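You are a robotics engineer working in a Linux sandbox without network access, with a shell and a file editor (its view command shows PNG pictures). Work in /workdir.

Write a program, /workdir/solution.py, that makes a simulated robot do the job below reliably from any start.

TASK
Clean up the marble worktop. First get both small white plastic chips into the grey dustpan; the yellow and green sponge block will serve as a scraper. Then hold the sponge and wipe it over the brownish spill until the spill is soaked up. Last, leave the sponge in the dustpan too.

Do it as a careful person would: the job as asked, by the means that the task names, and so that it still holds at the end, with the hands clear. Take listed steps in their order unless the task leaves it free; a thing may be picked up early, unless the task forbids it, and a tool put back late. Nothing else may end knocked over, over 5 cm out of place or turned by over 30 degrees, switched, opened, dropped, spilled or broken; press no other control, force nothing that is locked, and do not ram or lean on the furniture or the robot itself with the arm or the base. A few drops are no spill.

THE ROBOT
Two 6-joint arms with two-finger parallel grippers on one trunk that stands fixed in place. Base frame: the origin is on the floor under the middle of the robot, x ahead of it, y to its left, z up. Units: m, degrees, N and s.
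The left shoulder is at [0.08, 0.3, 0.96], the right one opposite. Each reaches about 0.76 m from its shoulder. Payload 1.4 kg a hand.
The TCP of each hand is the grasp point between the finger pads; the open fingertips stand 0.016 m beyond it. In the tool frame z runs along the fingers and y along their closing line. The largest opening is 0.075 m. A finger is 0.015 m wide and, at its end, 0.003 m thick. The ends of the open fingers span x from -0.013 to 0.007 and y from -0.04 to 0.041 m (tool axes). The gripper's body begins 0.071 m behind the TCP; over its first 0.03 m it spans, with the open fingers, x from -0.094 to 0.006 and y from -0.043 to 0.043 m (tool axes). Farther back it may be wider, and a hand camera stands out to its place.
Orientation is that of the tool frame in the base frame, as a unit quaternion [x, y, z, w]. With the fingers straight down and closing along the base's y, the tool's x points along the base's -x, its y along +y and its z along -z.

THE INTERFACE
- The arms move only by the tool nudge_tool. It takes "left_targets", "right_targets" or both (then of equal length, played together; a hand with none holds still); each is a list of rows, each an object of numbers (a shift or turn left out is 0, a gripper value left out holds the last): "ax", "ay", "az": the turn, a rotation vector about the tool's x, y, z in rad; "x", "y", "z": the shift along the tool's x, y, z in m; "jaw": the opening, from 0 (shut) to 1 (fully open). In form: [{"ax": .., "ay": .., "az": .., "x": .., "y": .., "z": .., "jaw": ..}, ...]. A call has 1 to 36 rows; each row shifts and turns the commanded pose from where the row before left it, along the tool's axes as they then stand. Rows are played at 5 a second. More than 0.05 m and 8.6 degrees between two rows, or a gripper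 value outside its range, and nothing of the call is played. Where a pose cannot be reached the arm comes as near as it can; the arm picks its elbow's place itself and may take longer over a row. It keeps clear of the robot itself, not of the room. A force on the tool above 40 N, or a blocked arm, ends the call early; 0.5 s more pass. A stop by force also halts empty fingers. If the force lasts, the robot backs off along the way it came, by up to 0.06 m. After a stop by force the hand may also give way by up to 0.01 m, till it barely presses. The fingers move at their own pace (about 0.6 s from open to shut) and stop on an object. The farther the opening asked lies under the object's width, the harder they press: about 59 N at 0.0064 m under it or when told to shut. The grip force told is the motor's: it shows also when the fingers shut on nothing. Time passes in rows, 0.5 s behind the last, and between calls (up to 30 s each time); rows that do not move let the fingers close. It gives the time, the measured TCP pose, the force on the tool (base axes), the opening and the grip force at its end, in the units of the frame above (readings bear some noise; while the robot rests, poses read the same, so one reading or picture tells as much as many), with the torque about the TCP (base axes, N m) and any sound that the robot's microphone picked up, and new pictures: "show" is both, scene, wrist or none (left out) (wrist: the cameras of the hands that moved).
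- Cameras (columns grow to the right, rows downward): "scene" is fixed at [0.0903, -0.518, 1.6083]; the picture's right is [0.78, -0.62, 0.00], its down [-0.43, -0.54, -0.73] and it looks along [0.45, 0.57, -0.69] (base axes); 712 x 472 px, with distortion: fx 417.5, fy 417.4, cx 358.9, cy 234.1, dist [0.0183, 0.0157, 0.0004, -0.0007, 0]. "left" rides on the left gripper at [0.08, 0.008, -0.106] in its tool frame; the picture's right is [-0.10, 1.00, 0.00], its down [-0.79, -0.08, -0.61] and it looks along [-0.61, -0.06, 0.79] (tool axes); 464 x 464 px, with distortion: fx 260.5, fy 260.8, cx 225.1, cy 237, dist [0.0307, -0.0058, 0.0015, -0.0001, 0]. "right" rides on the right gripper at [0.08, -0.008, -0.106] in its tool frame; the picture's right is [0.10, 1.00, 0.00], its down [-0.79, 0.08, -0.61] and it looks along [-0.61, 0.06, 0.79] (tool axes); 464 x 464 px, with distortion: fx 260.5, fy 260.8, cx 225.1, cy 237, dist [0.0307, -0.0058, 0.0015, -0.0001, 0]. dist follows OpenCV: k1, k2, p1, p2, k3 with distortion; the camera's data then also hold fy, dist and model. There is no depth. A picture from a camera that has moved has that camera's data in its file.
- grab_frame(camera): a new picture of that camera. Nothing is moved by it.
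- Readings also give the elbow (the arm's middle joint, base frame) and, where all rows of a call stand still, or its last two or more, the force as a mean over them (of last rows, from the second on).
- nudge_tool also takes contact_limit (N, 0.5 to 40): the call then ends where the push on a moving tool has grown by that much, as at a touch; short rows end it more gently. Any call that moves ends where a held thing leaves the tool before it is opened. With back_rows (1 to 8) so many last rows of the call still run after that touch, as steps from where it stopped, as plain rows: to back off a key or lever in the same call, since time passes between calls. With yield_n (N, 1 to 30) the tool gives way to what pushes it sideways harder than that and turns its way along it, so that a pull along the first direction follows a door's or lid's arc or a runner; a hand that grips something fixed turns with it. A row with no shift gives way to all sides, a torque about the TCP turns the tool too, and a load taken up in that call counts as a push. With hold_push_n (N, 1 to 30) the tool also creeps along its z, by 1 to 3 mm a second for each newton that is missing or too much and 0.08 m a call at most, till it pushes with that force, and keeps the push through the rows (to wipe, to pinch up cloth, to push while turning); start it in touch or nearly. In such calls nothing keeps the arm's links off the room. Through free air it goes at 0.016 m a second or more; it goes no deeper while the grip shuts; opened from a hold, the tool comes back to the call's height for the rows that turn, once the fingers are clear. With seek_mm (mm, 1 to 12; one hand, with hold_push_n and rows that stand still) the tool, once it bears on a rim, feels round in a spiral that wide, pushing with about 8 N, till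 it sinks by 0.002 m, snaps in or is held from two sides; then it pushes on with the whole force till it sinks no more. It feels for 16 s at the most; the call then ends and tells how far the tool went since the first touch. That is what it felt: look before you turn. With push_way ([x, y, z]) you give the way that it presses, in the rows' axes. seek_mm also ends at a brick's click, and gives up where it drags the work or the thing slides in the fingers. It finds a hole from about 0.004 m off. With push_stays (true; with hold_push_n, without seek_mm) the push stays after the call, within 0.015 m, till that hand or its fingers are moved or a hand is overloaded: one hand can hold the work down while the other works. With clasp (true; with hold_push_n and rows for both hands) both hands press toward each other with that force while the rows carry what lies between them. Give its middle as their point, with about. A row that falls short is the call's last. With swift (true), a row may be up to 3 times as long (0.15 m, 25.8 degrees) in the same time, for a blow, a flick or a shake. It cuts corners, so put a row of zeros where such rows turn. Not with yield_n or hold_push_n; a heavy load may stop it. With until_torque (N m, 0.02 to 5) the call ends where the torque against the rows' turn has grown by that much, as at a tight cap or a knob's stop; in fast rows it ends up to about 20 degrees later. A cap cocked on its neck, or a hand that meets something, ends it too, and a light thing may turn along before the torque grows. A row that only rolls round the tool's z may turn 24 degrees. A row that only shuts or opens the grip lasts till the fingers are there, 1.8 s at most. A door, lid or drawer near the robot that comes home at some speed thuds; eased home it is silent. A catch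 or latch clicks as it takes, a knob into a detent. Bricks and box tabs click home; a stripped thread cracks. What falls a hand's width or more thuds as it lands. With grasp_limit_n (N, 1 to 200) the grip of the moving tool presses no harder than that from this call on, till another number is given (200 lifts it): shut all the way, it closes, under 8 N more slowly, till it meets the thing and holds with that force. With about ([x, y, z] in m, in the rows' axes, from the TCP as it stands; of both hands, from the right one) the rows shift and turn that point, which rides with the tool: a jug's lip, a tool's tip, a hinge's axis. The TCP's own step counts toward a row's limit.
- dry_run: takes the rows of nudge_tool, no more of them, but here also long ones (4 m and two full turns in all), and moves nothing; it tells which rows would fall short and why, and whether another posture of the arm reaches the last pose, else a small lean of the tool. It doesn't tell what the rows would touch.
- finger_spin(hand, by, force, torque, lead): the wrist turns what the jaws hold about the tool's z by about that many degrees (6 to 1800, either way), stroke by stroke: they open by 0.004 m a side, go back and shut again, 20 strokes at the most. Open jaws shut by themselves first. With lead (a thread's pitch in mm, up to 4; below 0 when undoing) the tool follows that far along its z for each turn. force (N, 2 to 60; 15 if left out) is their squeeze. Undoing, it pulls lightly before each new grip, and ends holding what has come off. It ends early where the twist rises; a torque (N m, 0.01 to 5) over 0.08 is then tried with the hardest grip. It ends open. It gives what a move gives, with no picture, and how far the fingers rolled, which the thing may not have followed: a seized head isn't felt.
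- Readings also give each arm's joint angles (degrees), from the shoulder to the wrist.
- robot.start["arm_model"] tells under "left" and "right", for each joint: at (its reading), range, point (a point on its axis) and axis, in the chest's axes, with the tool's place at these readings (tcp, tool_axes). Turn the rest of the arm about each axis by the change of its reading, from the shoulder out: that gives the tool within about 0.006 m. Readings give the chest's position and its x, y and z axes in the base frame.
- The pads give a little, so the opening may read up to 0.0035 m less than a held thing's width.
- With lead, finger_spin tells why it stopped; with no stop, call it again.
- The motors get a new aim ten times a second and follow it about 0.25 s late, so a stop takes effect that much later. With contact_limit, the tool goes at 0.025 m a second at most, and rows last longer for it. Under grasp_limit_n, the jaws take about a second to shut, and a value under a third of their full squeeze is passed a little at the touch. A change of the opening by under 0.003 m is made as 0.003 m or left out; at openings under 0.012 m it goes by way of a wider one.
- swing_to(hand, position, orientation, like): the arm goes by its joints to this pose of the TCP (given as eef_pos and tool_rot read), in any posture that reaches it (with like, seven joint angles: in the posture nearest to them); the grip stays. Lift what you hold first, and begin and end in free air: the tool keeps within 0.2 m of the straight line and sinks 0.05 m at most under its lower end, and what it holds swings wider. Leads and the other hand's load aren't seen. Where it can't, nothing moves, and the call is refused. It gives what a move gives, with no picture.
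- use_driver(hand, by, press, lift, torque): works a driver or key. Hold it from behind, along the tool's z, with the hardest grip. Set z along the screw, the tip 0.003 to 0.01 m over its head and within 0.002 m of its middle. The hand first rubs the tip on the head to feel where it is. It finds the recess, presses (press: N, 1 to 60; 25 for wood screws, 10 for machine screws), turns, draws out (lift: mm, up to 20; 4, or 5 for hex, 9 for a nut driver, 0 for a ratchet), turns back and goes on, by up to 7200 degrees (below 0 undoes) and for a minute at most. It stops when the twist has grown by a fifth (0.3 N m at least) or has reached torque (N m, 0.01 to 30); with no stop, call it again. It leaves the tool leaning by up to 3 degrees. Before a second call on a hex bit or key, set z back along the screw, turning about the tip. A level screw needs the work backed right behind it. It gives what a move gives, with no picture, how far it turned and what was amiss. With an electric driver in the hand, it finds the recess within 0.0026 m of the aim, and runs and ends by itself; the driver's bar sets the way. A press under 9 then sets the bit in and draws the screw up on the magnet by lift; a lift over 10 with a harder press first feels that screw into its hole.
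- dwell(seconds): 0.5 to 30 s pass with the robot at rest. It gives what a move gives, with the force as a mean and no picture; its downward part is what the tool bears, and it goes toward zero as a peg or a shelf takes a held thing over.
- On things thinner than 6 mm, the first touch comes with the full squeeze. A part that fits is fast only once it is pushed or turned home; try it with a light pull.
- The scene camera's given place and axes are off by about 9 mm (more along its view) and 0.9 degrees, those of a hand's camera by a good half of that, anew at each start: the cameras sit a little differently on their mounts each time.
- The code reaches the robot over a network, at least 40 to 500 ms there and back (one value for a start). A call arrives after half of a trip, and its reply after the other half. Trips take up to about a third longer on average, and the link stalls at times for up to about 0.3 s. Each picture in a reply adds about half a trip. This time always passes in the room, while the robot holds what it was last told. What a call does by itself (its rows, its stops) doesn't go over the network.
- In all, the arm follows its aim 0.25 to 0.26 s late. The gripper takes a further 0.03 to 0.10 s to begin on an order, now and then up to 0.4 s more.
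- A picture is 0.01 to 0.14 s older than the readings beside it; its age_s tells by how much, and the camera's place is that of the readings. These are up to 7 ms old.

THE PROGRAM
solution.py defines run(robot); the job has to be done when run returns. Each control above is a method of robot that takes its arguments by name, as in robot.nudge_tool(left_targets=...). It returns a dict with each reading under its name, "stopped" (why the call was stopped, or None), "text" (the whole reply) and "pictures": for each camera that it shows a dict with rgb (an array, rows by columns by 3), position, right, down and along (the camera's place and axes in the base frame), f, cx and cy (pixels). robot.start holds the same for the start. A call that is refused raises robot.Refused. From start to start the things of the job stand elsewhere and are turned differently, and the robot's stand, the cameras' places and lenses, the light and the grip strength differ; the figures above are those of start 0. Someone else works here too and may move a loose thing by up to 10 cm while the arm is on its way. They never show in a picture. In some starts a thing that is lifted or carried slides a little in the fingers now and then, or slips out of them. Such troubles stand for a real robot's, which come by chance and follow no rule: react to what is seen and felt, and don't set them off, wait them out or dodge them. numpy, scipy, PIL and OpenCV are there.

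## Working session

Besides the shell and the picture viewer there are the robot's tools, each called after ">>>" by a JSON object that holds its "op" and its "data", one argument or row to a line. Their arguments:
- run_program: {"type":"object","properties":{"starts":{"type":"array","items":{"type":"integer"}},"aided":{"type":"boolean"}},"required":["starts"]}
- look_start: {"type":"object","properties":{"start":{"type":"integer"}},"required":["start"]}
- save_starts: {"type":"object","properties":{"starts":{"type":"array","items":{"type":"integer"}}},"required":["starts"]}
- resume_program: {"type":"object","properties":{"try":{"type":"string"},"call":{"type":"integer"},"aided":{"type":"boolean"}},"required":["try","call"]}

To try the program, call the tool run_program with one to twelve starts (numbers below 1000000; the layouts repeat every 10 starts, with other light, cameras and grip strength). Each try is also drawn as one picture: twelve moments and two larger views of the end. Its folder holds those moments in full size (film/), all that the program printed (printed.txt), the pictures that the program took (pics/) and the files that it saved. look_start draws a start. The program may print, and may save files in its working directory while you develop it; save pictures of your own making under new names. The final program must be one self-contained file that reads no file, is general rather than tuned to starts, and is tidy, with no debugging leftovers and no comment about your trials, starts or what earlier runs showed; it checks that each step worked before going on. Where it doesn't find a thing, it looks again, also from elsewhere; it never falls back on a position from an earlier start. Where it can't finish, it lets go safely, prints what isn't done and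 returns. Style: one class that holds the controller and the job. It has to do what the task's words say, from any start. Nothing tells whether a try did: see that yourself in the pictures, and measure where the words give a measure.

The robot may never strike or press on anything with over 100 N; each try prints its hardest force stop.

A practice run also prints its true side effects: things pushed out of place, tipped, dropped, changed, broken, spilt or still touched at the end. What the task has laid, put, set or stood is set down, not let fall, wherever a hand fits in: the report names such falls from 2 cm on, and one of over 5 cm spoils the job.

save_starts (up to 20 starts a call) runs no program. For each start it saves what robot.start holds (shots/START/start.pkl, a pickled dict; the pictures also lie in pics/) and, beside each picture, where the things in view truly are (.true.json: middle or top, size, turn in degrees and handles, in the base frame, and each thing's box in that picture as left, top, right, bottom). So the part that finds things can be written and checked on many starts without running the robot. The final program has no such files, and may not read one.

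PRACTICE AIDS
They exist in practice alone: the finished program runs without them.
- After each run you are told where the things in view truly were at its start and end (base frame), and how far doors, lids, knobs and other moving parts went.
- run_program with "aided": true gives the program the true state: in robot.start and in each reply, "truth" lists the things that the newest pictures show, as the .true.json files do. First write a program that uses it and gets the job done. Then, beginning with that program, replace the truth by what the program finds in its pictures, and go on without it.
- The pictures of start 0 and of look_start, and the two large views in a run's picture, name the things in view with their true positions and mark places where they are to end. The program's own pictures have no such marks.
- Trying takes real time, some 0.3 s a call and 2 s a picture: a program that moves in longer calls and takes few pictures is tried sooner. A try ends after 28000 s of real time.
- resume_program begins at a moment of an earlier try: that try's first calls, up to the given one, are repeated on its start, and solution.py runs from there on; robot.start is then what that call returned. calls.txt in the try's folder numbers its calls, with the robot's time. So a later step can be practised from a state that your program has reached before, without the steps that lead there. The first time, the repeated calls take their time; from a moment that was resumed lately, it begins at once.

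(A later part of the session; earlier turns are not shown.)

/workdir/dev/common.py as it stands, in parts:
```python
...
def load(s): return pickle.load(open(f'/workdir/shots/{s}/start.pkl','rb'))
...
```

```bash
cd /workdir/dev && sed -n 1,420p p_job.py
```

```text
    # ------------------------------------------------------------------ looking for things

    def picture(self, name):
        """A new picture, with the camera's place put right as far as that is known."""
        cam = self.robot.grab_frame(camera=name)["pictures"][name]
        if name == "scene":
            return moved_camera(cam, self.scene_error[:3], self.scene_error[3:], cam["position"])
        position, rotation = self.pose(name)
        return moved_camera(cam, rotation @ self.mounts[name], rotation @ self.leans[name], position)

    def views(self, hand, ys):
        """The scene camera's view and then, as long as more are asked for, a hand's from above these y."""
        yield self.picture("scene")
        for y in ys:
            spot = np.array([(self.edge or MAP_X[0] + 0.1) - 0.01, y, CLEAR + 0.06])
            azimuth = bearing(spot - [0.06, 0.3 * HANDS[hand], 0]) / 2
            if self.go(hand, (spot, attitude(azimuth, 25)), spot[2]):
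                yield self.picture(hand)

    def lookout(self, hand, places):
        """Take the held sponge to where the arm hides the least of these places."""
        cam, side = self.robot.start["pictures"]["scene"], HANDS[hand]
        options = []
        for i, y in enumerate((0.45, 0.53, 0.61, 0.05)):
            pose = holding(self.edge + 0.07, side * y, side * (y - 0.3) * 100, self.grip["tilt"], 0.06 if i < 3 else 0.1)
            joints = self.solve(hand, pose)
            if joints is not None:
                options.append((self.hidden(cam, places, {hand: joints}).mean() + 0.01 * i, pose))
        return self.carry(hand, min(options, key=lambda option: option[0])[1])

    def locate_edge(self):
        for cam in self.views("left", (0.3, 0.1)):
            line = self.find_edge(cam)
            if line is not None:
                self.edge = float(np.polyval(line, 0.05))
                return
        raise RuntimeError("the worktop's edge can't be found")

    def locate_pan(self):
        self.rest("left")
        expected = 0 if self.pan is None else self.pan[2]
        for cam in self.views("left", (0.2, 0.05)):
            for yaw in (expected, 45, 90):
                pan = self.find_pan(cam, self.edge, yaw)
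                if pan is not None:
                    self.pan = pan
                    return
        raise RuntimeError("the dustpan can't be found")

    def sponge_in(self, cam):
        return self.find_sponge(cam, np.array([self.edge + 0.12, 0.0, TOP]), (0.16, 0.7))

    def locate_sponge(self, hand):
        self.rest(hand)
        for cam in self.views(hand, HANDS[hand] * np.array([0.4, 0.2, 0.0, 0.55])):
            self.sponge = self.sponge_in(cam)
            if self.sponge:
                return
        raise RuntimeError("the sponge can't be found")

    def sight_sponge(self, hand):
        """Measure the sponge with a hand's camera. From high enough, that also tells how the hand leans."""
        position, rotation = self.pose(hand)
        high = position[2] > TOP + 0.062
        self.sponge = self.find_sponge(self.picture(hand), position, 0.2, position, 0.02 if high else 0.002)
        if high and self.sponge and self.sponge["whole"] and self.sponge["misfit"] < 0.005:
            self.leans[hand] += rotation.T @ [*self.sponge["lean"], 0]
        return self.sponge

    def in_pan(self, places, margin=0.0):
        ahead, left = relative(places, *self.pan)
        return (np.abs(ahead) < PAN_HALF_DEPTH - margin) & (np.abs(left) < PAN_HALF_WIDTH)

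    def pan_walls(self):
        """Points along the top of the dustpan's walls and handle."""
        points, _, signed = self.pan_edges()
        handle = np.linspace((PAN_HALF_DEPTH, 0, PAN_WALL), (PAN_HANDLE, 0, PAN_WALL + 0.015), 16)
        return placed(np.vstack([points[32:], handle]), *self.pan)

    def chips_in(self, cam, known=()):
        """The two likeliest chips in a picture; known ones that the arms hide are kept."""
        rims = project(cam, self.pan_walls())
        sponge = next((np.argwhere(whole)[::7, ::-1] for _, whole in self.sponge_masks(cam)), rims)
        chips = [chip for chip in known if self.hidden(cam, chip)]
        for score, spot in self.chip_spots(cam, (self.edge - 0.04, -0.55), (self.edge + 0.27, self.pan[1] + 0.09)):
            ahead = relative(spot, *self.pan)[0]
            possible = ahead < 0.08 if self.in_pan(spot) else spot[0] > self.edge + 0.008 and ahead < 0
            pixel, width = project(cam, spot + CHIP[2] * UP), cam["f"] * CHIP[1] / norm(spot - cam["position"])
            crowded = min(norm(rims - pixel, axis=1).min() / 0.6, norm(sponge - pixel, axis=1).min() / 1.8) < width
            if score > (0.4 if crowded else 0.13) and possible and not self.hidden(cam, spot):
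                chips += [spot] if all(norm(spot - chip) > 0.015 for chip in chips) else []
        return chips[:2]

    def locate_chips(self):
        """Look until two chips are seen, if need be with the right hand's camera too."""
        self.rest("right")
        self.chips = []
        for cam in self.views("right", (-0.05, -0.22, -0.4)):
            self.chips += [new for new in self.chips_in(cam) if all(norm(new - chip) > 0.035 for chip in self.chips)]
            if len(self.chips) >= 2:
                break
        self.chips = self.chips[:2]
        self.rest("right")

    def spill_in(self, cam):
        """The places on the open worktop that are stained brown."""
        tint, grid = self.brownness(cam)
        near = (np.abs(grid[..., 0] - self.edge - 0.13) < 0.12) & ~self.in_pan(grid, -0.005)
        if self.spill is not None:
            near &= norm(grid - self.spill.mean(0), axis=2) < 0.075
        stain = morph(near & (tint > 0.15) & (tint < 0.45), cv2.MORPH_OPEN, 3)
        stain[stain] = ~self.hidden(cam, grid[stain])
        patches = blobs(stain, 12)
        return grid[np.any(patches if self.spill is not None else patches[:1], 0)] if patches else np.empty((0, 3))

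    # ------------------------------------------------------------------ camera corrections

    def align_hand_camera(self, hand):
        """Correct a hand camera's place by where it shows the fingertips."""
        for y in (0.3, 0.2, 0.4):
            if not self.go(hand, (np.array([self.edge - 0.02, y * HANDS[hand], CLEAR]), attitude(0, 16))):
                continue
            self.jaws(hand, 0.2)
            narrow = self.picture(hand)
            self.jaws(hand, 1.0)
            shift = self.fingertip_shift(self.picture(hand), narrow, self.pose(hand))
            if shift is not None:
                self.mounts[hand] += shift
                return

    def align_scene_camera(self, hand):
        """Correct the scene camera by where a hand measures the sponge, if it lies still meanwhile."""
        for _ in range(3):
            before = self.sponge_in(self.picture("scene"))
            self.sponge = before or self.sponge
            self.hover(hand, SPONGE_TILTS)
            self.rest(hand)
            cam = self.picture("scene")
            after = self.sponge_in(cam)
            if not after:
                return
            if before and norm(before["at"] - after["at"]) < 0.005:
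                break
        places = [np.r_[sponge["at"][:2], TOP + SPONGE[2]] for sponge in (after, self.sponge)]
        self.sightings.append((project(cam, places[0]), places[1]))
        pixels, places = map(np.array, zip(*self.sightings))
        given = self.robot.start["pictures"]["scene"]

        def misses(error):
            view = moved_camera(given, error[:3], error[3:], given["position"])
            return np.r_[(project(view, places) - pixels).ravel() / 1.5, error / np.repeat([0.012, 0.016], 3)]

        self.scene_error = least_squares(misses, np.zeros(6), x_scale=0.01).x
        self.locate_edge()

    # ------------------------------------------------------------------ the sponge

    def hover(self, hand, tilts):
        """Bring the open hand over the sponge, wherever that has got to; gives the azimuth and tilt."""
        for _ in range(6):
            if not self.sponge:
                self.locate_sponge(hand)
            (x, y, _), yaw = self.sponge["at"], self.sponge["yaw"]
            extra = self.sponge["standing"] * (SPONGE[1] - SPONGE[2]) + self.in_reach_of_pan(x, y) * 0.02
            outward = bearing(self.sponge["at"] - [0.06, 0.3 * HANDS[hand], 0])
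            azimuth = nearest_turn(yaw, outward)
            options = product((*tilts, 45), (azimuth, azimuth - np.copysign(180, azimuth)))
            choice = next(((way, tilt) for tilt, way in options if self.reaches(
                hand, [holding(x, y, way, tilt, height) for height in (GRIP_HEIGHT, 0.052 + extra)])), None)
            self.go(hand, self.above(hand, holding(x, y, *(choice or (outward, 42)), 0.052 + extra), TOP + 0.07 + extra))
            if self.sight_sponge(hand) and norm(self.sponge["at"][:2] - [x, y]) < 0.02:
                if choice and abs(nearest_turn(self.sponge["yaw"] - yaw, 0)) < 15:
                    return choice
        raise RuntimeError("the hand can't get over the sponge")

    def in_reach_of_pan(self, x, y):
        return self.pan is not None and bool(norm(self.pan_walls()[:, :2] - [x, y], axis=1).min() < 0.06)

    def topple_sponge(self, hand, azimuth, tilt):
        """Tip a sponge that stands on its side over, so that its green face is up again."""
        middle, green_side = self.sponge["at"], heading(self.sponge["yaw"] + 90)
        start, end = (holding(*(middle + reach * green_side)[:2], azimuth, tilt, 0.062) for reach in (0.04, -0.025))
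        self.jaws(hand, 0.0)
        if self.go(hand, start):
            self.follow(hand, [end], 0.008)
        self.rise(hand, CLEAR)
        self.jaws(hand, 1.0)
        self.sponge = None

    def take_sponge(self, hand, tilts):
        """Grip the sponge across its width. The fingers clear it by little, so the camera guides them."""
        for _ in range(5):
            azimuth, tilt = self.hover(hand, tilts)
            if self.sponge["standing"]:
                self.topple_sponge(hand, azimuth, tilt)
                continue
            for _ in range(4):
                (x, y, foot), azimuth = self.sponge["at"], nearest_turn(self.sponge["yaw"], azimuth)
                foot = np.clip(foot - TOP, -0.004, 0.012)
                self.settle(hand, holding(x, y, azimuth, tilt, foot + SPONGE[2] + 0.02), 0.003)
                if not self.sight_sponge(hand) or self.sponge["standing"]:
                    break
                ahead, left = relative(self.pose(hand)[0], *self.sponge["at"][:2], azimuth)
                skew = nearest_turn(self.sponge["yaw"] - bearing(self.pose(hand)[1][:, 1]) - 90, 0)
                if abs(left) < 0.002 and abs(ahead + GRIP_BACK) < 0.008 and abs(skew) < 4:
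                    self.settle(hand, holding(*self.sponge["at"][:2], azimuth, tilt, foot + GRIP_HEIGHT), 0.003, 0.008, 2)
                    self.jaws(hand, 0.0, SPONGE_SQUEEZE)
                    position = self.pose(hand)[0]
                    self.grip = {"hand": hand, "tilt": tilt, "height": position[2] - TOP + DROOP}
                    self.follow(hand, [(position + 0.035 * UP, self.pose(hand)[1])], 0.012)
                    if self.holds_sponge(hand):
                        return
                    break
            self.let_go(hand)
        raise RuntimeError("the sponge can't be gripped")

    def holds_sponge(self, hand):
        """Whether the sponge sits flat between the fingers, as their width and the camera tell."""
        if self.grip is None or not 0.012 < self.state[f"{hand}_width"] < 0.06:
            return False
        position = self.pose(hand)[0]
        cam = self.picture(hand)
        for masks in self.sponge_masks(cam):
            outline = masks[1]
            first = self.grip.setdefault("outline", outline)
            print("IOU", (outline & first).sum() / (outline | first).sum(), outline.sum(), masks[0].sum())
            return outline.sum() > 4000 and (outline & first).sum() > 0.7 * (outline | first).sum()
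        return False

    def let_go(self, hand):
        """Open the hand and lift it off."""
        self.jaws(hand, 1.0)
        self.grip = None
        self.rise(hand, TOP + 0.075)

    def held(self, x, y, azimuth, lift):
        """The tool pose that has the held sponge at x, y with its foot this far over the worktop."""
        return holding(x, y, azimuth, self.grip["tilt"], self.grip["height"] + lift)

    def carry(self, hand, pose):
        """Carry the sponge to a pose, low unless the dustpan is in the way. False if it slipped."""
        way = np.linspace(self.pose(hand)[0], pose[0], 12)
        passes_pan = self.pan is not None and any(self.in_reach_of_pan(x, y) for x, y, _ in way)
        self.go(hand, pose, TOP + self.grip["height"] + (0.074 if passes_pan else 0.032))
        return self.still_holds(hand)

    def still_holds(self, hand):
        """Check the grip. A sponge that has slid is set down for a new grip, a lost one is looked for."""
        if self.holds_sponge(hand):
            return True
        position, rotation = self.pose(hand)
        if self.state[f"{hand}_width"] > 0.008 and not self.in_reach_of_pan(*position[:2]):
            self.follow(hand, [(np.r_[position[:2], TOP + self.grip["height"] - 0.002], rotation)], 0.01)
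        self.let_go(hand)
        self.sight_sponge(hand)
        return False

    def place_sponge(self, hand, x, y, azimuth, floor=0.0):
        """Bring the sponge to a spot, and see that it lies there."""
        tilts = [tilt for tilt in SPONGE_TILTS
                 if self.reaches(hand, [holding(x, y, azimuth, tilt, height) for height in (GRIP_HEIGHT, 0.06)])]
        for _ in range(5):
            if not self.grip:
                self.take_sponge(hand, tilts)
            if not self.carry(hand, self.held(x, y, azimuth, 0.025)):
                continue
            self.settle(hand, self.held(x, y, azimuth, floor + 0.008), 0.004)
            self.follow(hand, [self.held(x, y, azimuth, floor - 0.005)], 0.006)
            self.let_go(hand)
            if self.sight_sponge(hand) and not self.sponge["standing"] and norm(self.sponge["at"][:2] - [x, y]) < 0.025:
                return
        raise RuntimeError("the sponge can't be set down where it belongs")

    def park_sponge(self):
        """Lay the sponge on the left, clear of the turning dustpan."""
        self.place_sponge("left", self.edge + 0.07, 0.45, 10)

    def handover_spot(self):
        """A free spot before the dustpan's mouth that both hands reach."""
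        spots = np.array(list(product(self.edge + np.arange(0.05, 0.14, 0.01), np.arange(-0.16, 0.05, 0.01), (-30, -15, 0))))
        lip = placed(self.pan_edges()[0][:16], *self.pan)
        outside = [chip for chip in self.chips if not self.in_pan(chip)]
        room = np.minimum(sponge_gaps(outside, *spots.T).min(1, initial=1) - CHIP[0] / 2, sponge_gaps(lip, *spots.T).min(1))
        costs = -np.minimum(room, 0.02) * 20 + np.abs(spots[:, 0] - self.edge - 0.06) + self.in_pan(spots)
        costs += 0.3 * np.abs(spots[:, 1] + 0.04) + 0.0005 * np.abs(spots[:, 2] + 15)
        for spot in spots[np.argsort(costs)[:200]]:
            if all(self.reaches(hand, [holding(*spot, 42, height) for height in (0.07, GRIP_HEIGHT)]) for hand in HANDS):
                return spot
        raise RuntimeError("there is no room to pass the sponge from hand to hand")

    # ------------------------------------------------------------------ the dustpan

    @staticmethod
    def pan_grip(pan, depth, tilt, lift=0.0):
        """The tool pose that pinches the left wall. Lifted, it is canted against the sag of the far side."""
        position = placed([(depth - PAN_HALF_DEPTH, PAN_HALF_WIDTH, 0.008 + 0.13 * depth + lift)], *pan)[0]
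        cant = lift / PAN_LIFT
        turn = Rotation.from_euler("ZX", [min(pan[2], PAN_TURNED), -4 * cant], degrees=True).as_matrix()
        return position, turn @ attitude(0, tilt - 2 * cant)

    def plan_pan_leg(self, way):
        """The grip for the first half of a long turn or all of a short one: depth, tilt and the poses covered."""
        way = [pan for pan in way if abs(pan[2] - way[0][2]) < (46 if abs(way[-1][2] - way[0][2]) > 60 else 61)]
        best = None, None, []
        for depth, tilt in product((0.13, 0.115, 0.1), (36, 42, 45, 25, 6)):
            covered = list(takewhile(lambda pan: self.reaches(
                "left", [self.pan_grip(pan, depth, tilt, lift) for lift in (0.0, PAN_LIFT)]), way))
            if len(covered) > len(best[2]):
                best = depth, tilt, covered
        if len(best[2]) < 2:
            raise RuntimeError("the dustpan is out of reach")
        return best

    def move_pan(self, goal, pivot):
        """Lift the dustpan to a goal, turning it at a pivot; a long turn takes more than one grip."""
        doubted = False
        for _ in range(7):
            self.locate_pan()
            if self.pan_untouched:
                self.pan_home = self.pan
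            if norm((self.pan - goal)[:2]) < 0.022 and abs((self.pan - goal)[2]) < 8:
                return
            turns = np.linspace(self.pan[2], goal[2], int(abs(goal[2] - self.pan[2]) / 10) + 2)
            way = [self.pan, *[np.r_[pivot, yaw] for yaw in turns if abs(turns[0] - turns[-1]) > 15], goal]
            depth, tilt, way = self.plan_pan_leg(way)
            if not self.go("left", self.above("left", self.pan_grip(self.pan, depth, tilt), TOP + 0.075)):
                continue
            seen = self.find_pan(self.picture("scene"), self.edge, self.pan[2])
            doubted = not doubted and seen is not None and norm((seen - self.pan)[:2]) > 0.015
            if not doubted:
                self.lift_pan_along(way, depth, tilt)
        raise RuntimeError("the dustpan can't be brought to its place")

    def lift_pan_along(self, way, depth, tilt):
        self.follow("left", [self.pan_grip(way[0], depth, tilt)], 0.012)
        if 0.001 < self.jaws("left", 0.0) < 0.01:
            self.pan_untouched = False
            self.settle("left", self.pan_grip(way[0], depth, tilt, PAN_LIFT), 0.005, 0.008, 2)
            if self.follow("left", [self.pan_grip(pan, depth, tilt, PAN_LIFT) for pan in way[1:]], 0.018):
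                self.settle("left", self.pan_grip(way[-1], depth, tilt), 0.005, 0.008, 2)
                self.pan = way[-1]
            elif self.state["left_width"] > 0.001:
                position, rotation = self.pose("left")
                self.follow("left", [(np.r_[position[:2], TOP + 0.025], rotation)], 0.008)
        self.let_go("left")

    # ------------------------------------------------------------------ scraping

    def loose_chips(self):
        return [chip for chip in self.chips if not self.in_pan(chip, 0.05)]

    def stroke(self, chip, way_out, way_in, slant, side, offset, depth):
        """A chip's track into the pan, and the x, y and azimuth of the sponge that pushes it.

        The track leaves in one direction and curves into another, at a distance to the left of the
        lip's middle. It then crosses the lip at a slant to the sponge's face: that turns a chip
        broadside, where it would jam end-on. The chip rides offset from the middle of that face.
        """
        def inside(place):
            return relative(place, *self.pan)[0][0] + PAN_HALF_DEPTH

        def onward(start, way, goal):
            length = max(goal - inside(start), 0.01) / np.cos(np.radians(way))
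            return np.linspace(start, start + length * heading(self.pan[2] + way), LAST_STEPS + 1)[1:]

        if inside(chip) < -0.055:
            entry = placed([(-0.04 - PAN_HALF_DEPTH, side, 0)], *self.pan)[0]
            first, last, span = heading(way_out), heading(self.pan[2] + way_in), norm(entry - chip) / 3
            t = np.linspace(0, 1, 16)[:, None]
            track = np.vstack([chip - 0.028 * first, (1 - t) ** 3 * chip + 3 * t * (1 - t) ** 2 * (chip + span * first)
                               + 3 * t ** 2 * (1 - t) * (entry - span * last) + t ** 3 * entry])
            ways = bearing(np.gradient(track, axis=0))
        else:
            track, ways = np.array([chip - 0.035 * heading(self.pan[2] + way_in + slant), chip]), []
        track = np.vstack([track, onward(track[-1], way_in + slant, 0.02)])
        track = np.vstack([track, onward(track[-1], way_in, depth)])
        ways = np.r_[ways, np.full(len(track) - len(ways), self.pan[2] + way_in)]
        middles = track - (SPONGE[1] / 2 + 0.011) * heading(ways) - offset * heading(ways - 90)
        return track, np.c_[middles[:, :2], ways - 90]

    def stroke_cost(self, track, poses, other, walls):
        """How much a stroke bends, and what it risks with the edge, the other chip, the walls and clutter."""
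        inland = track[1:, 0] - self.edge
        cost = 0.012 * np.abs(np.diff(poses[:, 2])).sum() + 100 * max(0, min(inland[0], 0.07) - inland.min())
        cost += 150 * max(0, 0.06 - inland[0]) * max(0, 0.5 + np.sin(np.radians(poses[0, 2])))
        cost += 400 * max(0, 0.012 - sponge_gaps(walls, *poses.T).min())
        cost += 200 * max(0, np.abs(relative(track[-2 * LAST_STEPS:], *self.pan)[1]).max() + 0.04 - PAN_HALF_WIDTH)
        clutter = sponge_gaps(self.clutter, *poses.T).min(0, initial=1)
        cost += 100 * max(0, 0.015 - clutter.min(initial=1)) + 0.1 * (clutter == 0).sum()
        if other is not None and self.in_pan(other, 0.04):
            cost += 15 * max(0, 0.045 - norm(track[-1] - other))
        elif other is not None:
            gaps = sponge_gaps(other, *poses.T)[:, 0] - CHIP[0] / 2
            ahead, left = relative(other, *poses[np.argmax(gaps < 0.004)])
            cost += 600 * max(0, 0.012 - gaps[0])
            if gaps.min() < 0.004 and abs(ahead) < 0.03 and left > 0:
                cost += 1.5
            else:
                cost += 250 * max(0, 0.012 - gaps.min()) * (2 if other[0] - self.edge < 0.07 else 1)
        return cost

    def plan_stroke(self, tilt):
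        """The sponge's poses for the safest stroke within the right arm's reach."""
        walls, options, reached = self.pan_walls()[::2], [], {}
        for chip in self.loose_chips():
            other = next((each for each in self.chips if each is not chip), None)
            for shape in product(range(40, 151, 10), (12, 24), (-45, 35), (-0.07, -0.045, -0.02, 0.005, 0.03), (-0.01, 0.006, 0.022)):
                track, poses = self.stroke(chip, *shape, 0.105)
                cost = self.stroke_cost(track, poses, other, walls) + 2 * abs(chip[1] - self.pan[1]) + 0.5 * (shape[2] > 0)
                cost += 12 * abs(relative(track[-1], *self.pan)[1][0] + 0.04) + 40 * abs(shape[4] - 0.006)
                options += [(cost + 25 * (0.105 - depth), chip, (*shape, depth)) for depth in (0.105, 0.09, 0.075)]
        for _, chip, shape in sorted(options, key=lambda option: option[0])[:2500]:
            poses = self.stroke(chip, *shape)[1]
            for pose, height in [(poses[-1], 0.05), (poses[0], 0.055), *product(poses[::5], [GRIP_HEIGHT + DROOP])]:
                key = (*np.round(pose, 3), height)
                if key not in reached:
                    reached[key] = self.reaches("right", [holding(*pose, tilt, height)])
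                if not reached[key]:
                    break
            else:
```

```bash
cd /workdir/dev && sed -n 420,1000p p_job.py; cat debug.py
```

```text
            else:
                return poses
        raise RuntimeError("a chip is out of reach")

    def update_chips(self, known):
        """See where the dustpan and the chips are now."""
        cam = self.picture("scene")
        if not self.hidden(cam, self.pan_walls()).mean() > 0.2:
            pan = self.find_pan(cam, self.edge, self.pan[2])
            self.pan = self.pan if pan is None else pan
        self.chips = self.chips_in(cam, known)

    def survey(self, known):
        """Clear the scene camera's view of the chips and their way to the dustpan, and look."""
        if self.grip:
            self.lookout("right", np.vstack([np.linspace(chip, np.r_[self.pan[:2], TOP], 6) for chip in self.chips]))
        if not self.grip:
            self.rest("right")
        self.update_chips(known)

    def hold_pan(self):
        """Press on the back of the dustpan's floor with the left fingertips, or the chips would shove it."""
        spot = placed([(0.07, 0.01, PAN_FLOOR + 0.024)], *self.pan)[0]
        self.jaws("left", 0.1)
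        if self.go("left", (spot, attitude(-20, 32))):
            down = (self.pose("left")[1].T @ -UP).tolist()
            self.play("left", [{"x": 0.0}] * 10, hold_push_n=6, push_way=down, push_stays=True)

    def push_along(self, poses):
        """Push a chip along a stroke, in short legs that keep the sponge just over the worktop.

        A chip tends to tumble onto the lip and heave the sponge up, which would then roll over it.
        So the sponge backs off there and comes down again.
        """
        def behind(pose, distance):
            return np.r_[pose[:2] - distance * heading(pose[2] + 90)[:2], pose[2]]

        curve, (crossing, run_in) = poses[2:-2 * LAST_STEPS], np.split(poses[-2 * LAST_STEPS:], 2)
        count = int(norm(np.diff(curve[:, :2], axis=0), axis=1).sum() / 0.06) + 1
        self.settle("right", self.held(*poses[0], 0.002), 0.003, 0.01)
        for leg in filter(len, [poses[1:2], *np.array_split(curve, count), crossing]):
            lift = max(0.002, self.pose("right")[0][2] - TOP - self.grip["height"] - 0.004)
            if not self.follow("right", [self.held(*pose, lift) for pose in leg[::-2][::-1]], 0.014):
                break
        else:
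            self.follow("right", [self.held(*behind(crossing[-1], 0.024), 0.005)], 0.012)
            self.settle("right", self.held(*behind(crossing[-1], 0.024), -0.001), 0.004, 0.01, 2)
            self.follow("right", [self.held(*pose, 0.0) for pose in run_in], 0.012)
        position, rotation = self.pose("right")
        self.settle("right", (np.r_[position[:2] - 0.015 * rotation[:2, 1], TOP + self.grip["height"] + 0.03], rotation),
                    0.008, 0.015, 3)

    def scrape_once(self):
        poses = self.plan_stroke(self.grip["tilt"])
        self.hold_pan()
        if self.carry("right", self.held(*poses[0], 0.03)):
            self.push_along(poses)
            self.still_holds("right")
        self.rest("left")
        self.jaws("left", 1.0)
        self.survey([chip for chip in self.chips if sponge_gaps(chip, *poses.T).min() > CHIP[0]])

    def scrape_chips(self):
        for _ in range(12):
            if not self.loose_chips():
                if self.grip:
                    self.place_sponge("right", *self.handover_spot())
                self.rest("right")
                if len(self.chips) < 2:
                    self.locate_chips()
                if not self.loose_chips():
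                    return
            elif self.grip:
                self.scrape_once()
            else:
                self.take_sponge("right", (42,))
                self.survey(self.chips)
        raise RuntimeError("a chip won't go into the dustpan")

    # ------------------------------------------------------------------ wiping

    def wipe_spill(self):
        for cam in self.views("left", (0.25, 0.1)):
            stain = self.spill_in(cam)
            if len(stain) > 100:
                break
        else:
            raise RuntimeError("the spill can't be found")
        self.spill = stain
        for attempt in range(8):
            if not self.grip:
                self.take_sponge("left", (42,))
            if self.wipe(stain, 0.008 + 0.001 * attempt) and self.lookout("left", self.spill):
                stain = self.spill_in(self.picture("scene"))
                print("STAIN", len(stain), len(self.spill))
                if not len(stain):
                    return
        raise RuntimeError("the spill doesn't go away")

    def wipe(self, stain, press):
        """Rub the sponge to and fro over a stain, in lanes side by side."""
        low, high = stain.min(0), stain.max(0)
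        ys = np.linspace(low[1] + 0.008, high[1] - 0.008, 3)
        walls = self.pan_walls()
        ys = np.maximum(ys, walls[:, 1].max() + SPONGE[1] / 2 + 0.012)
        xs = low[0] + 0.005, high[0] - 0.005
        way = [(x, y) for y in ys for x in (*xs, *xs)]
        if not self.carry("left", self.held(*way[0], 0, 0.025)):
            return False
        self.settle("left", self.held(*way[0], 0, 0.008), 0.003, 0.01)
        self.follow("left", [self.held(x, y, 0, -press) for x, y in way[:1] + way], 0.014)
        self.follow("left", [self.held(*way[-1], 0, 0.03)], 0.015)
        return self.still_holds("left")

    # ------------------------------------------------------------------ the job

    def spot_in_pan(self):
        """The place on the dustpan's floor that has the most room for the sponge."""
        offsets = np.array(list(product(np.arange(-0.03, 0.041, 0.01), np.arange(-0.06, 0.061, 0.01), (0, -15, -30))))
        spots = np.c_[placed(offsets * [1, 1, 0], *self.pan)[:, :2], offsets[:, 2] + self.pan[2]]
        room = np.minimum(sponge_gaps(self.chips, *spots.T).min(1, initial=1) - CHIP[0] / 2,
                          sponge_gaps(self.pan_walls(), *spots.T).min(1) - 0.012)
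        costs = -np.minimum(room, 0.015) * 10 + norm(offsets[:, :2], axis=1) - 0.0003 * offsets[:, 2]
        for spot in spots[np.argsort(costs)]:
            if self.reaches("left", [holding(*spot, 42, height) for height in (0.06, GRIP_HEIGHT)]):
                return spot
        raise RuntimeError("the dustpan is out of reach")

    def work(self):
        for hand in HANDS:
            position, rotation = self.pose(hand)
            self.follow(hand, [(np.r_[position[:2], TOP + 0.08], rotation)], 0.045)
            self.rest(hand)
        self.locate_edge()
        for hand in HANDS:
            self.align_hand_camera(hand)
            self.rest(hand)
        self.align_scene_camera("left")
        self.locate_pan()
        self.park_sponge()

        pivot = np.array([self.edge + 0.068, PAN_HALF_DEPTH])
        self.move_pan(np.r_[pivot, PAN_TURNED], pivot)
        self.locate_chips()
        self.place_sponge("left", *self.handover_spot())
        self.rest("left")
        self.align_scene_camera("right")
        self.locate_pan()
        self.clutter = self.find_clutter(self.picture("scene"), self.edge)
        self.scrape_chips()
        self.undone.pop(0)

        self.park_sponge()
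        self.move_pan(self.pan_home + [-0.004, 0, 0], pivot)
        self.update_chips([])
        if self.loose_chips():
            raise RuntimeError("a chip has come out of the dustpan")
        self.undone.pop(0)

        self.wipe_spill()
        self.undone.pop(0)

        self.place_sponge("left", *self.spot_in_pan(), floor=0.003)
        self.undone.pop(0)

    def run(self):
        try:
            self.work()
        except (RuntimeError, self.robot.Refused) as trouble:
            print(f"Stopped: {trouble}. Not done: {'; '.join(self.undone)}.")
        self.clear_hands()

    def clear_hands(self):
        for hand in HANDS:
            position, rotation = self.pose(hand)
            if self.grip and self.grip["hand"] == hand:
                self.follow(hand, [(np.r_[position[:2], TOP + self.grip["height"] - 0.002], rotation)], 0.01)
            if self.state[f"{hand}_width"] < 0.07:
                self.let_go(hand)
            self.rest(hand)


def run(robot):
    WorktopCleaner(robot).run()


# ---------------- development hooks (not part of the final program)
import pickle, time, traceback, sys
PROBE = VERBOSE
np.set_printoptions(precision=3, suppress=True, linewidth=220)
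def _short(v):
    if isinstance(v, dict): return '{cam}' if 'rgb' in v else '{' + ', '.join(f'{k}={_short(x)}' for k, x in v.items()) + '}'
    if isinstance(v, np.ndarray): return str(np.round(v, 4)) if v.size < 7 else f'<{v.shape}>'
    if isinstance(v, (tuple, list)): return '(' + ', '.join(_short(x) for x in v[:4]) + ')'
    if isinstance(v, (float, np.floating)): return '%.4g' % v
    return str(v)
class _Proxy:
    def __init__(s, robot): s.r = robot; s.start = robot.start; s.Refused = robot.Refused; s.n = 0; s.t = 0; s.log = []; s.truth = None; s.depth = 0; s.last = {}
    def nudge_tool(s, **k):
        o = s.r.nudge_tool(**k); s.n += 1; s.t = o['time']
        h = 'left' if 'left_targets' in k else 'right'
        s.log.append(('move', s.n, h, k, {a: b for a, b in o.items() if a != 'pictures'}))
        if o['stopped'] or 'reach' in o['text'] or 'sound' in o['text']: print(' ' * s.depth, '!!', s.n, o['stopped'], [l for l in o['text'].split('\n') if not l.startswith(('left_', 'right_', 'chest', 'time'))][:3])
        return o
    def grab_frame(s, camera):
        o = s.r.grab_frame(camera=camera); s.n += 1
        if o.get('truth'):
            for i, t in enumerate(x for x in o['truth'] if x['name'] in ('dustpan', 'sponge', 'corner block')):
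                if camera != 'scene' and t['name'] != 'sponge': continue
                txt = f"{t['name'][:6]} {t['centre']} {t.get('yaw', '')} {t.get('tilt', '')} {t.get('foot_top_z', t.get('top_z'))}"
                if t['name'] == 'dustpan': txt += ' C=' + str(np.array(t['centre']) + 0.0615 * heading(t['yaw']))
                if txt not in s.last: print(' ' * s.depth, '   TRUE', txt); s.last[txt] = 1
        s.log.append(('pic', s.n, camera, {a: b for a, b in o['pictures'][camera].items() if a != 'rgb'}, o.get('truth')))
        return o
def _wrap(name, mode):
    f = getattr(WorktopCleaner, name)
    def g(self, *a, **k):
        p = self.robot
        if mode == 'in': print(' ' * p.depth + f'[{p.n} {p.t:.0f}s] {name}', *map(_short, a)); p.depth += 1
        t0 = time.process_time()
        try: r = f(self, *a, **k)
        finally:
            if mode == 'in': p.depth -= 1
        if mode == 'out': print(' ' * p.depth + f'[{p.n}] {name} ->', _short(r), '%.1fs' % (time.process_time() - t0) if time.process_time() - t0 > 1 else '')
        if mode == 'move':
            pos, R = self.pose(a[0]); goal = a[1][-1]
            e = (pos - goal[0]) * 1000
            if PROBE and sys._getframe(1).f_code.co_name in ('push_along', 'wipe', 'lift_pan_along'): p.grab_frame('scene')
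            if VERBOSE or not r: print(' ' * p.depth + f'[{p.n}] {a[0][0]} {r} at', pos, 'err', e.round(0), 'rot', np.degrees(turn_between(goal[1], R)).round(1), 'F', self.state[a[0] + '_wrist_force'], 'w', self.state[a[0] + '_width'])
        return r
    setattr(WorktopCleaner, name, g)
for _n in 'align_hand_camera align_scene_camera take_sponge place_sponge move_pan lift_pan_along scrape_once hold_pan wipe topple_sponge lookout locate_sponge let_go'.split(): _wrap(_n, 'in')
for _n in 'jaws sight_sponge sponge_in chips_in handover_spot spot_in_pan find_pan find_edge holds_sponge spill_in'.split():
    if hasattr(WorktopCleaner, _n): _wrap(_n, 'out')
_wrap('follow', 'move')
def run(robot):
    import io, contextlib
    p = _Proxy(robot); j = WorktopCleaner(p); buf = io.StringIO()
    with contextlib.redirect_stdout(buf):
        try: j.run()
        except Exception: traceback.print_exc(file=sys.stdout)
        print('mounts', j.mounts, 'leans', {h: np.degrees(v) for h, v in j.leans.items()}, 'scene', j.scene_error, 'edge', j.edge)
    t = buf.getvalue(); open('dbg.txt', 'w').write(t)
    print('undone', len(j.undone), {k: t.count('] ' + k) for k in ('take_sponge', 'scrape_once', 'lift_pan_along', 'wipe ', 'holds_sponge -> False', 'locate_sponge', 'topple')}, '!!', t.count('!!'), [l for l in t.split('\n') if l.startswith('Stopped') or 'Error' in l])
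    pickle.dump(p.log, open('log.pkl', 'wb'))
```

```bash
cd /workdir/dev && cat lib.py s.sh a4.py t9.py t11.py t2.py; ls ../runs ../runs/* | head -80; nproc
```

```text
import types,time,pickle,sys,os
D='/workdir/dev/'
exec(''.join(open(D+f).read()+'\n' for f in ('p_head.py','p_move.py','p_see.py','p_job.py') if os.path.exists(D+f)))
from common import load,truth
np.set_printoptions(precision=3,suppress=True,linewidth=200)
def make(s): return WorktopCleaner(types.SimpleNamespace(start=load(s)))
import glob,json
def pics(run):
    """(call number, camera name, cam, truth) for each grab of a debug run"""
    log=pickle.load(open(run+'/log.pkl','rb')); files=[f for f in sorted(glob.glob(run+'/pics/*.png'),key=lambda f:int(os.path.basename(f).split('_')[0])) if not os.path.basename(f).startswith('000')]
    st={}; out=[]; it=iter(files)
    for e in log:
        if e[0]=='move': st=e[4]
        else: out.append((e[1],e[2],{**e[3],'rgb':cv2.imread(next(it))[...,::-1].copy()},e[4],st))
    return out
#!/bin/bash
# s.sh RUN FROM TO : compact log
awk -v a="$2" -v b="$3" '{ if (match($0,/\[[0-9]+[] ]/) && RSTART<8) n=substr($0,RSTART+1,RLENGTH-2)+0 } n>=a && n<=b' /workdir/runs/$1/dbg.txt | grep -v "holds_sponge -> True" | sed -E 's/ rot \[[^]]*\]//; s/ True at//; s/  +/ /g; s/\[ /[/g; s/ \]/]/g; s/TRUE/T/' | cut -c1-150
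import sys; sys.path.insert(0,'/workdir/dev')
from lib import *
import re
rows=[]
for run in sys.argv[1:]:
    P=[p for p in pics('/workdir/runs/'+run) if p[1]=='scene']
    txt=open('/workdir/runs/'+run+'/dbg.txt').read()
    ns=[int(n) for n in re.findall(r'\[(\d+)\] spill_in',txt)]
    j=make(0); ims=[]
    sel=[p for p in P if p[0] in ns] or P[-1:]
    for n,name,cam,tr,st in [P[0],sel[0],sel[-1]]:
        v,g=j.top_view(cam); im=np.nan_to_num(np.exp(v)-8)[35:185,230:470][::-1,::-1]
        ims.append(cv2.resize(np.clip(im,0,255),None,fx=1.5,fy=1.5))
    t=j.brownness(sel[0][2])[0]-j.brownness(P[0][2])[0].clip(None,0.1); t=np.clip(t[35:185,230:470][::-1,::-1]*1000,0,255)
    ims.append(cv2.resize(np.dstack([t]*3),None,fx=1.5,fy=1.5))
    rows.append(np.hstack(ims))
cv2.imwrite('/tmp/v.png',np.vstack(rows).astype(np.uint8)[...,::-1])
from lib import *
for s in range(10):
    j=make(s); T=truth(s); j.edge=0.492 if s==1 else 0.442
    pan=[t for t in T if t['name']=='dustpan'][0]['centre']; home=np.array([pan[0]-0.0615,pan[1],0])
    pivot=np.array([j.edge+0.068,0.11]); 
    for a,goal in ((home,np.r_[pivot,88]),(np.r_[pivot,88],home)):
      if s<4:
        j.pan=a
        for k in range(4):
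            t0=time.time()
            turns = np.linspace(j.pan[2], goal[2], int(abs(goal[2] - j.pan[2]) / 10) + 2)
            way = [j.pan, *[np.r_[pivot, yaw] for yaw in turns if abs(turns[0] - turns[-1]) > 15], goal]
            d,t,w=j.plan_pan_leg(way); print('  leg',d,t,w[-1],'%.1fs'%(time.time()-t0)); j.pan=w[-1]
            if norm(j.pan-goal)<1e-6: break
    j.pan=np.r_[pivot,88]; j.chips=[np.r_[t['centre'][:2],TOP] for t in T if t['name']=='corner block']
    j.clutter=j.find_clutter(load(s)['pictures']['scene'],j.edge); t0=time.time()
    print(s,'hand',j.handover_spot(),'%.1fs'%(time.time()-t0),len(j.clutter),j.chips)
    for tilt in (42,):
        ch=list(j.chips)
        for k in range(2):
            t0=time.time(); p=j.plan_stroke(tilt)
            if p is None: print('   none'); break
            print('   ',tilt,p[0],p[-7],p[-4],p[-1],'%.1fs'%(time.time()-t0))
            i=int(np.argmin([norm(x[:2]-p[1,:2]-0.043*heading(p[1,2]+90)[:2]) for x in j.chips])); j.chips[i]=np.r_[p[-1,:2],TOP]+0.043*heading(p[-1,2]+90)
        j.chips=ch
from lib import *
j=make(6)
def q(hand,pose):
    r=j.solve(hand,pose)
    return '   --- ' if r is None else '%3.0f/%2.0f/%4.0f'%tuple(np.degrees(r)[[2,3,5]])
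def wall(pan,depth,tilt,lift): return placed([(depth-.11,.122,.008+.13*depth+lift)],*pan)[0],attitude(pan[2],tilt)
def back(pan,side,tilt,lift): return placed([(.11,side,.028+lift)],*pan)[0],attitude(pan[2]-90,tilt)
for edge,y0 in ((.442,.04),(.442,-.01),(.442,-.06),(.492,-.06)):
    home=(edge+.125,y0,0); piv=(edge+.068,y0+.035); fin=(edge+.09,y0+.035,90)
    print('==',edge,y0)
    for d,t in ((.13,36),(.13,42),(.11,42),(.11,45)):
        print(' L wall',d,t,[q('left',wall(p,d,t,l)) for p in (home,(*piv,0),(*piv,40),(*piv,50)) for l in (0,.04)])
    for d,t in ((.11,30),(.11,40)):
        print(' R wall',d,t,[q('right',wall(p,d,t,l)) for p in ((*piv,40),(*piv,50),fin) for l in (0,.04)])
    for s,t in ((.05,36),(.05,42),(.075,36)):
        print(' L back',s,t,[q('left',back(p,s,t,l)) for p in ((*piv,30),(*piv,40),fin) for l in (0,.04)])
import sys,time
exec(open('p_head.py').read()+'class J:\n'+open('p_see.py').read())
from common import load,truth
np.set_printoptions(precision=3,suppress=True,linewidth=200)
j=J(); what=sys.argv[1]
for s in range(60):
    p=load(s)['pictures']['scene']; T=truth(s); t0=time.time()
    e=j.find_edge(p)
    pan=[t for t in T if t['name']=='dustpan'][0]
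    if what=='pan':
        q=j.find_pan(p,e[1],0)
        print(s,'e',e,'pan',None if q is None else q-[pan['centre'][0]-0.0615,pan['centre'][1],0],'lip-edge',None if q is None else round(q[0]-0.11-np.polyval(e,q[1]),3),'%.2f'%j.last_score,end=' ')
        sp=[t for t in T if t['name']=='sponge'][0]; f=j.find_sponge(p,np.array([0.6,0.1,0.92]),[0.22,0.6])
        c=np.array(sp['corners']); a=bearing(max((c[1]-c[0],c[2]-c[1]),key=np.linalg.norm))
        print('sp',f and ((f['at']-sp['centre'])[:2],round(float(nearest_turn(f['yaw']-a,0))),round(float(f['misfit']),3),f['standing']),'%.1fs'%(time.time()-t0))
    if what=='chips':
        q=j.find_pan(p,e[1],0); t0=time.time()
        if q is None: q=pan['centre']
        C=[t for t in T if t['name']=='corner block' and 'box' in t]
        P=[cast(p,[(t['box'][0]+t['box'][2])/2,(t['box'][1]+t['box'][3])/2],0.928)[0] for t in C]
        f=j.chip_spots(p,(e[1]-0.01,-0.56),(e[1]+0.27,q[1]+0.05))
        good=[x for x in f if any(np.linalg.norm((x[1]-q)[:2])<0.012 for q in P)]; bad=[x for x in f if not any(x is g for g in good)]
        print(s,len(C),'good',*['%.2f'%x[0] for x in good],'bad',*['%.2f@%.2f,%.2f'%(x[0],x[1][0]-e[1],x[1][1]-q[1]) for x in bad[:3]],'%.1fs'%(time.time()-t0))
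../runs:
002_start5
003_start5
004_start5
005_start5
008_start0
009_start0
009_start6
009_start8
010_start0
010_start6
010_start8
011_start1
011_start2
011_start3
011_start4
011_start5
011_start6
011_start7
011_start8
011_start9

../runs/002_start5:
calls.txt
film
film.png
log.pkl
pics
printed.txt
solution.py

../runs/003_start5:
calls.txt
film
film.png
log.pkl
pics
printed.txt
solution.py

../runs/004_start5:
calls.txt
film
film.png
log.pkl
pics
printed.txt
solution.py

../runs/005_start5:
calls.txt
film
film.png
log.pkl
pics
printed.txt
solution.py

../runs/008_start0:
calls.txt
film
film.png
log.pkl
pics
printed.txt
solution.py

../runs/009_start0:
calls.txt
film
film.png
log.pkl
pics
printed.txt
solution.py

../runs/009_start6:
calls.txt
film
film.png
2
```

View /workdir/start0/pics/000_scene.png

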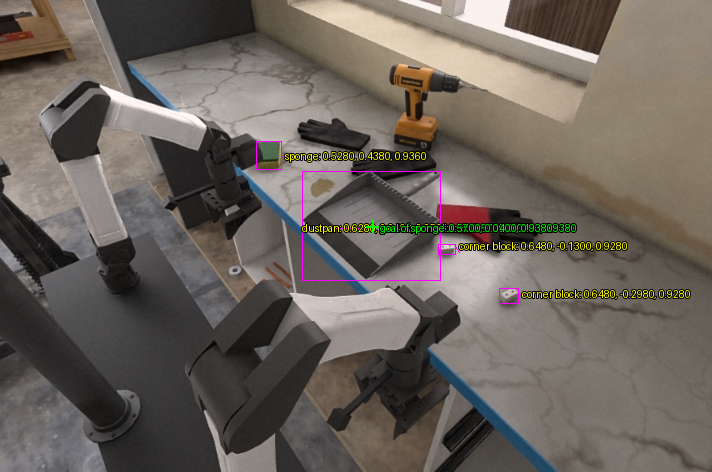

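```bash
cd /workdir/dev && grep -nE "chips_in|scrape_once|find_pan|!!" ../runs/011_start6/dbg.txt | sed -E 's/  +/ /g' | cut -c1-170 | head -60; echo; grep -nE "chips_in|scrape_once|Stopped|!!" ../runs/011_start4/dbg.txt | sed -E 's/  +/ /g' | cut -c1-170; echo; grep -nE "chips_in|scrape_once|Stopped|!!" ../runs/011_start9/dbg.txt | sed -E 's/  +/ /g' | cut -c1-170; python3 - <<'P'
import pickle
log=pickle.load(open('/workdir/runs/011_start6/log.pkl','rb'))
print([e for e in log if e[0]=='pic' and e[2]=='scene'][20][4])
P
```

```text
35:[32] find_pan -> [ 0.569 -0.01 -0.5 ] 
67: [55] find_pan -> [ 0.569 -0.01 -0.75 ] 
70: [58] find_pan -> [ 0.569 -0.008 0. ] 
87: [72] find_pan -> [ 0.504 0.108 37.194] 
89: [74] find_pan -> [ 0.504 0.108 36.944] 
105: [88] find_pan -> [ 0.514 0.105 85.5 ] 
106:[89] chips_in -> ([ 0.465 -0.247 0.92 ], [ 0.66 -0.288 0.92 ]) 
147:[120] find_pan -> [ 0.515 0.106 85.75 ] 
169:[137] find_pan -> [ 0.515 0.105 85.5 ] 
170:[137] chips_in -> ([ 0.468 -0.251 0.92 ], [ 0.662 -0.292 0.92 ]) 
171:[137 198s] scrape_once
220: [174] find_pan -> [ 0.515 0.105 85.75 ] 
221: [174] chips_in -> ([ 0.662 -0.291 0.92 ], [ 0.497 -0.135 0.92 ]) 
222:[174 246s] scrape_once
272: [210] find_pan -> [ 0.516 0.101 85.75 ] 
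273: [210] chips_in -> ([ 0.662 -0.292 0.92 ], [ 0.507 -0.039 0.92 ]) 
274:[210 297s] scrape_once
312: [239] find_pan -> [ 0.516 0.104 85.75 ] 
313: [239] chips_in -> ([ 0.662 -0.292 0.92 ], [0.52 0.078 0.92 ]) 
314:[239 339s] scrape_once
362: [279] find_pan -> [ 0.516 0.102 86. ] 
363: [279] chips_in -> ([ 0.663 -0.293 0.92 ], [0.518 0.079 0.92 ]) 
364:[279 392s] scrape_once
419: [319] find_pan -> [ 0.516 0.102 86. ] 
420: [319] chips_in -> ([ 0.644 -0.217 0.92 ], [0.516 0.081 0.92 ]) 
421:[319 444s] scrape_once
469: [357] find_pan -> [ 0.517 0.101 86. ] 
470: [357] chips_in -> ([ 0.631 -0.206 0.92 ], [0.516 0.08 0.92 ]) 
471:[357 495s] scrape_once
522: [393] find_pan -> [ 0.517 0.105 85.75 ] 
523: [393] chips_in -> ([0.528 0.077 0.92 ], [0.508 0.093 0.92 ]) 
575: [430] find_pan -> [ 0.517 0.105 85.75 ] 
577: [432] find_pan -> [ 0.517 0.101 86.25 ] 
597: [446] find_pan -> [ 0.511 0.106 45.306] 
600: [449] find_pan -> [ 0.511 0.106 45.306] 
620: [463] find_pan -> [ 0.572 -0.013 -3.5 ] 
621:[464] find_pan -> [ 0.572 -0.014 -3.5 ] 
622:[464] chips_in -> ([ 0.539 -0.022 0.92 ], [ 0.555 -0.001 0.92 ]) 

99:[83] chips_in -> ([ 0.472 -0.221 0.92 ], [ 0.587 -0.153 0.92 ]) 
160:[128] chips_in -> ([ 0.578 -0.138 0.92 ], [ 0.465 -0.202 0.92 ]) 
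161:[128 177s] scrape_once
212: [162] chips_in -> ([ 0.465 -0.202 0.92 ], [0.498 0.086 0.92 ]) 
213:[162 220s] scrape_once
269: [197] chips_in -> ([0.514 0.102 0.92 ], [0.501 0.206 0.92 ]) 
270:[197 264s] scrape_once
271:Stopped: a chip is out of reach. Not done: scrape the chips into the dustpan; put the dustpan back; wipe up the spill; leave the sponge in the dustpan.

102:[85] chips_in -> ([ 0.633 -0.276 0.92 ], [ 0.599 -0.222 0.92 ]) 
167:[134] chips_in -> ([ 0.634 -0.277 0.92 ], [ 0.601 -0.223 0.92 ]) 
168:[134 197s] scrape_once
229: [175] chips_in -> ([ 0.506 -0.022 0.92 ], [ 0.487 -0.059 0.92 ]) 
230:[175 251s] scrape_once
273: [204] chips_in -> ([0.461 0.089 0.92 ], [0.521 0.101 0.92 ]) 
392:[287] chips_in -> ([ 0.547 -0.008 0.92 ], [ 0.561 -0.069 0.92 ]) 
400:Stopped: the spill can't be found. Not done: wipe up the spill; leave the sponge in the dustpan.
[{'name': 'corner block', 'centre': [0.658, -0.285, 0.928], 'size': [0.034, 0.016, 0.016], 'yaw': -128.0, 'tilt': 0, 'foot_top_z': [0.92, 0.936]}, {'name': 'dustpan', 'centre': [0.519, 0.167, 0.952], 'size': [0.343, 0.245, 0.064], 'yaw': -94.0, 'tilt': 0, 'foot_top_z': [0.92, 0.984], 'handles': [[0.528, 0.285, 0.969]]}, {'name': 'corner block', 'centre': [0.463, -0.243, 0.928], 'size': [0.034, 0.016, 0.016], 'yaw': -43.0, 'tilt': 0, 'foot_top_z': [0.92, 0.936]}, {'name': 'sponge', 'centre': [0.511, -0.453, 0.975], 'corners': [[0.546, -0.494, 0.965], [0.56, -0.432, 0.963], [0.478, -0.413, 0.962], [0.464, -0.475, 0.964]], 'top_z': 0.994}, {'name': 'work glove', 'centre': [0.78, -0.18, 0.929], 'corners': [[0.821, -0.287, 0.929], [0.873, -0.246, 0.925], [0.737, -0.07, 0.929], [0.684, -0.119, 0.93]], 'top_z': 0.937}]
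```

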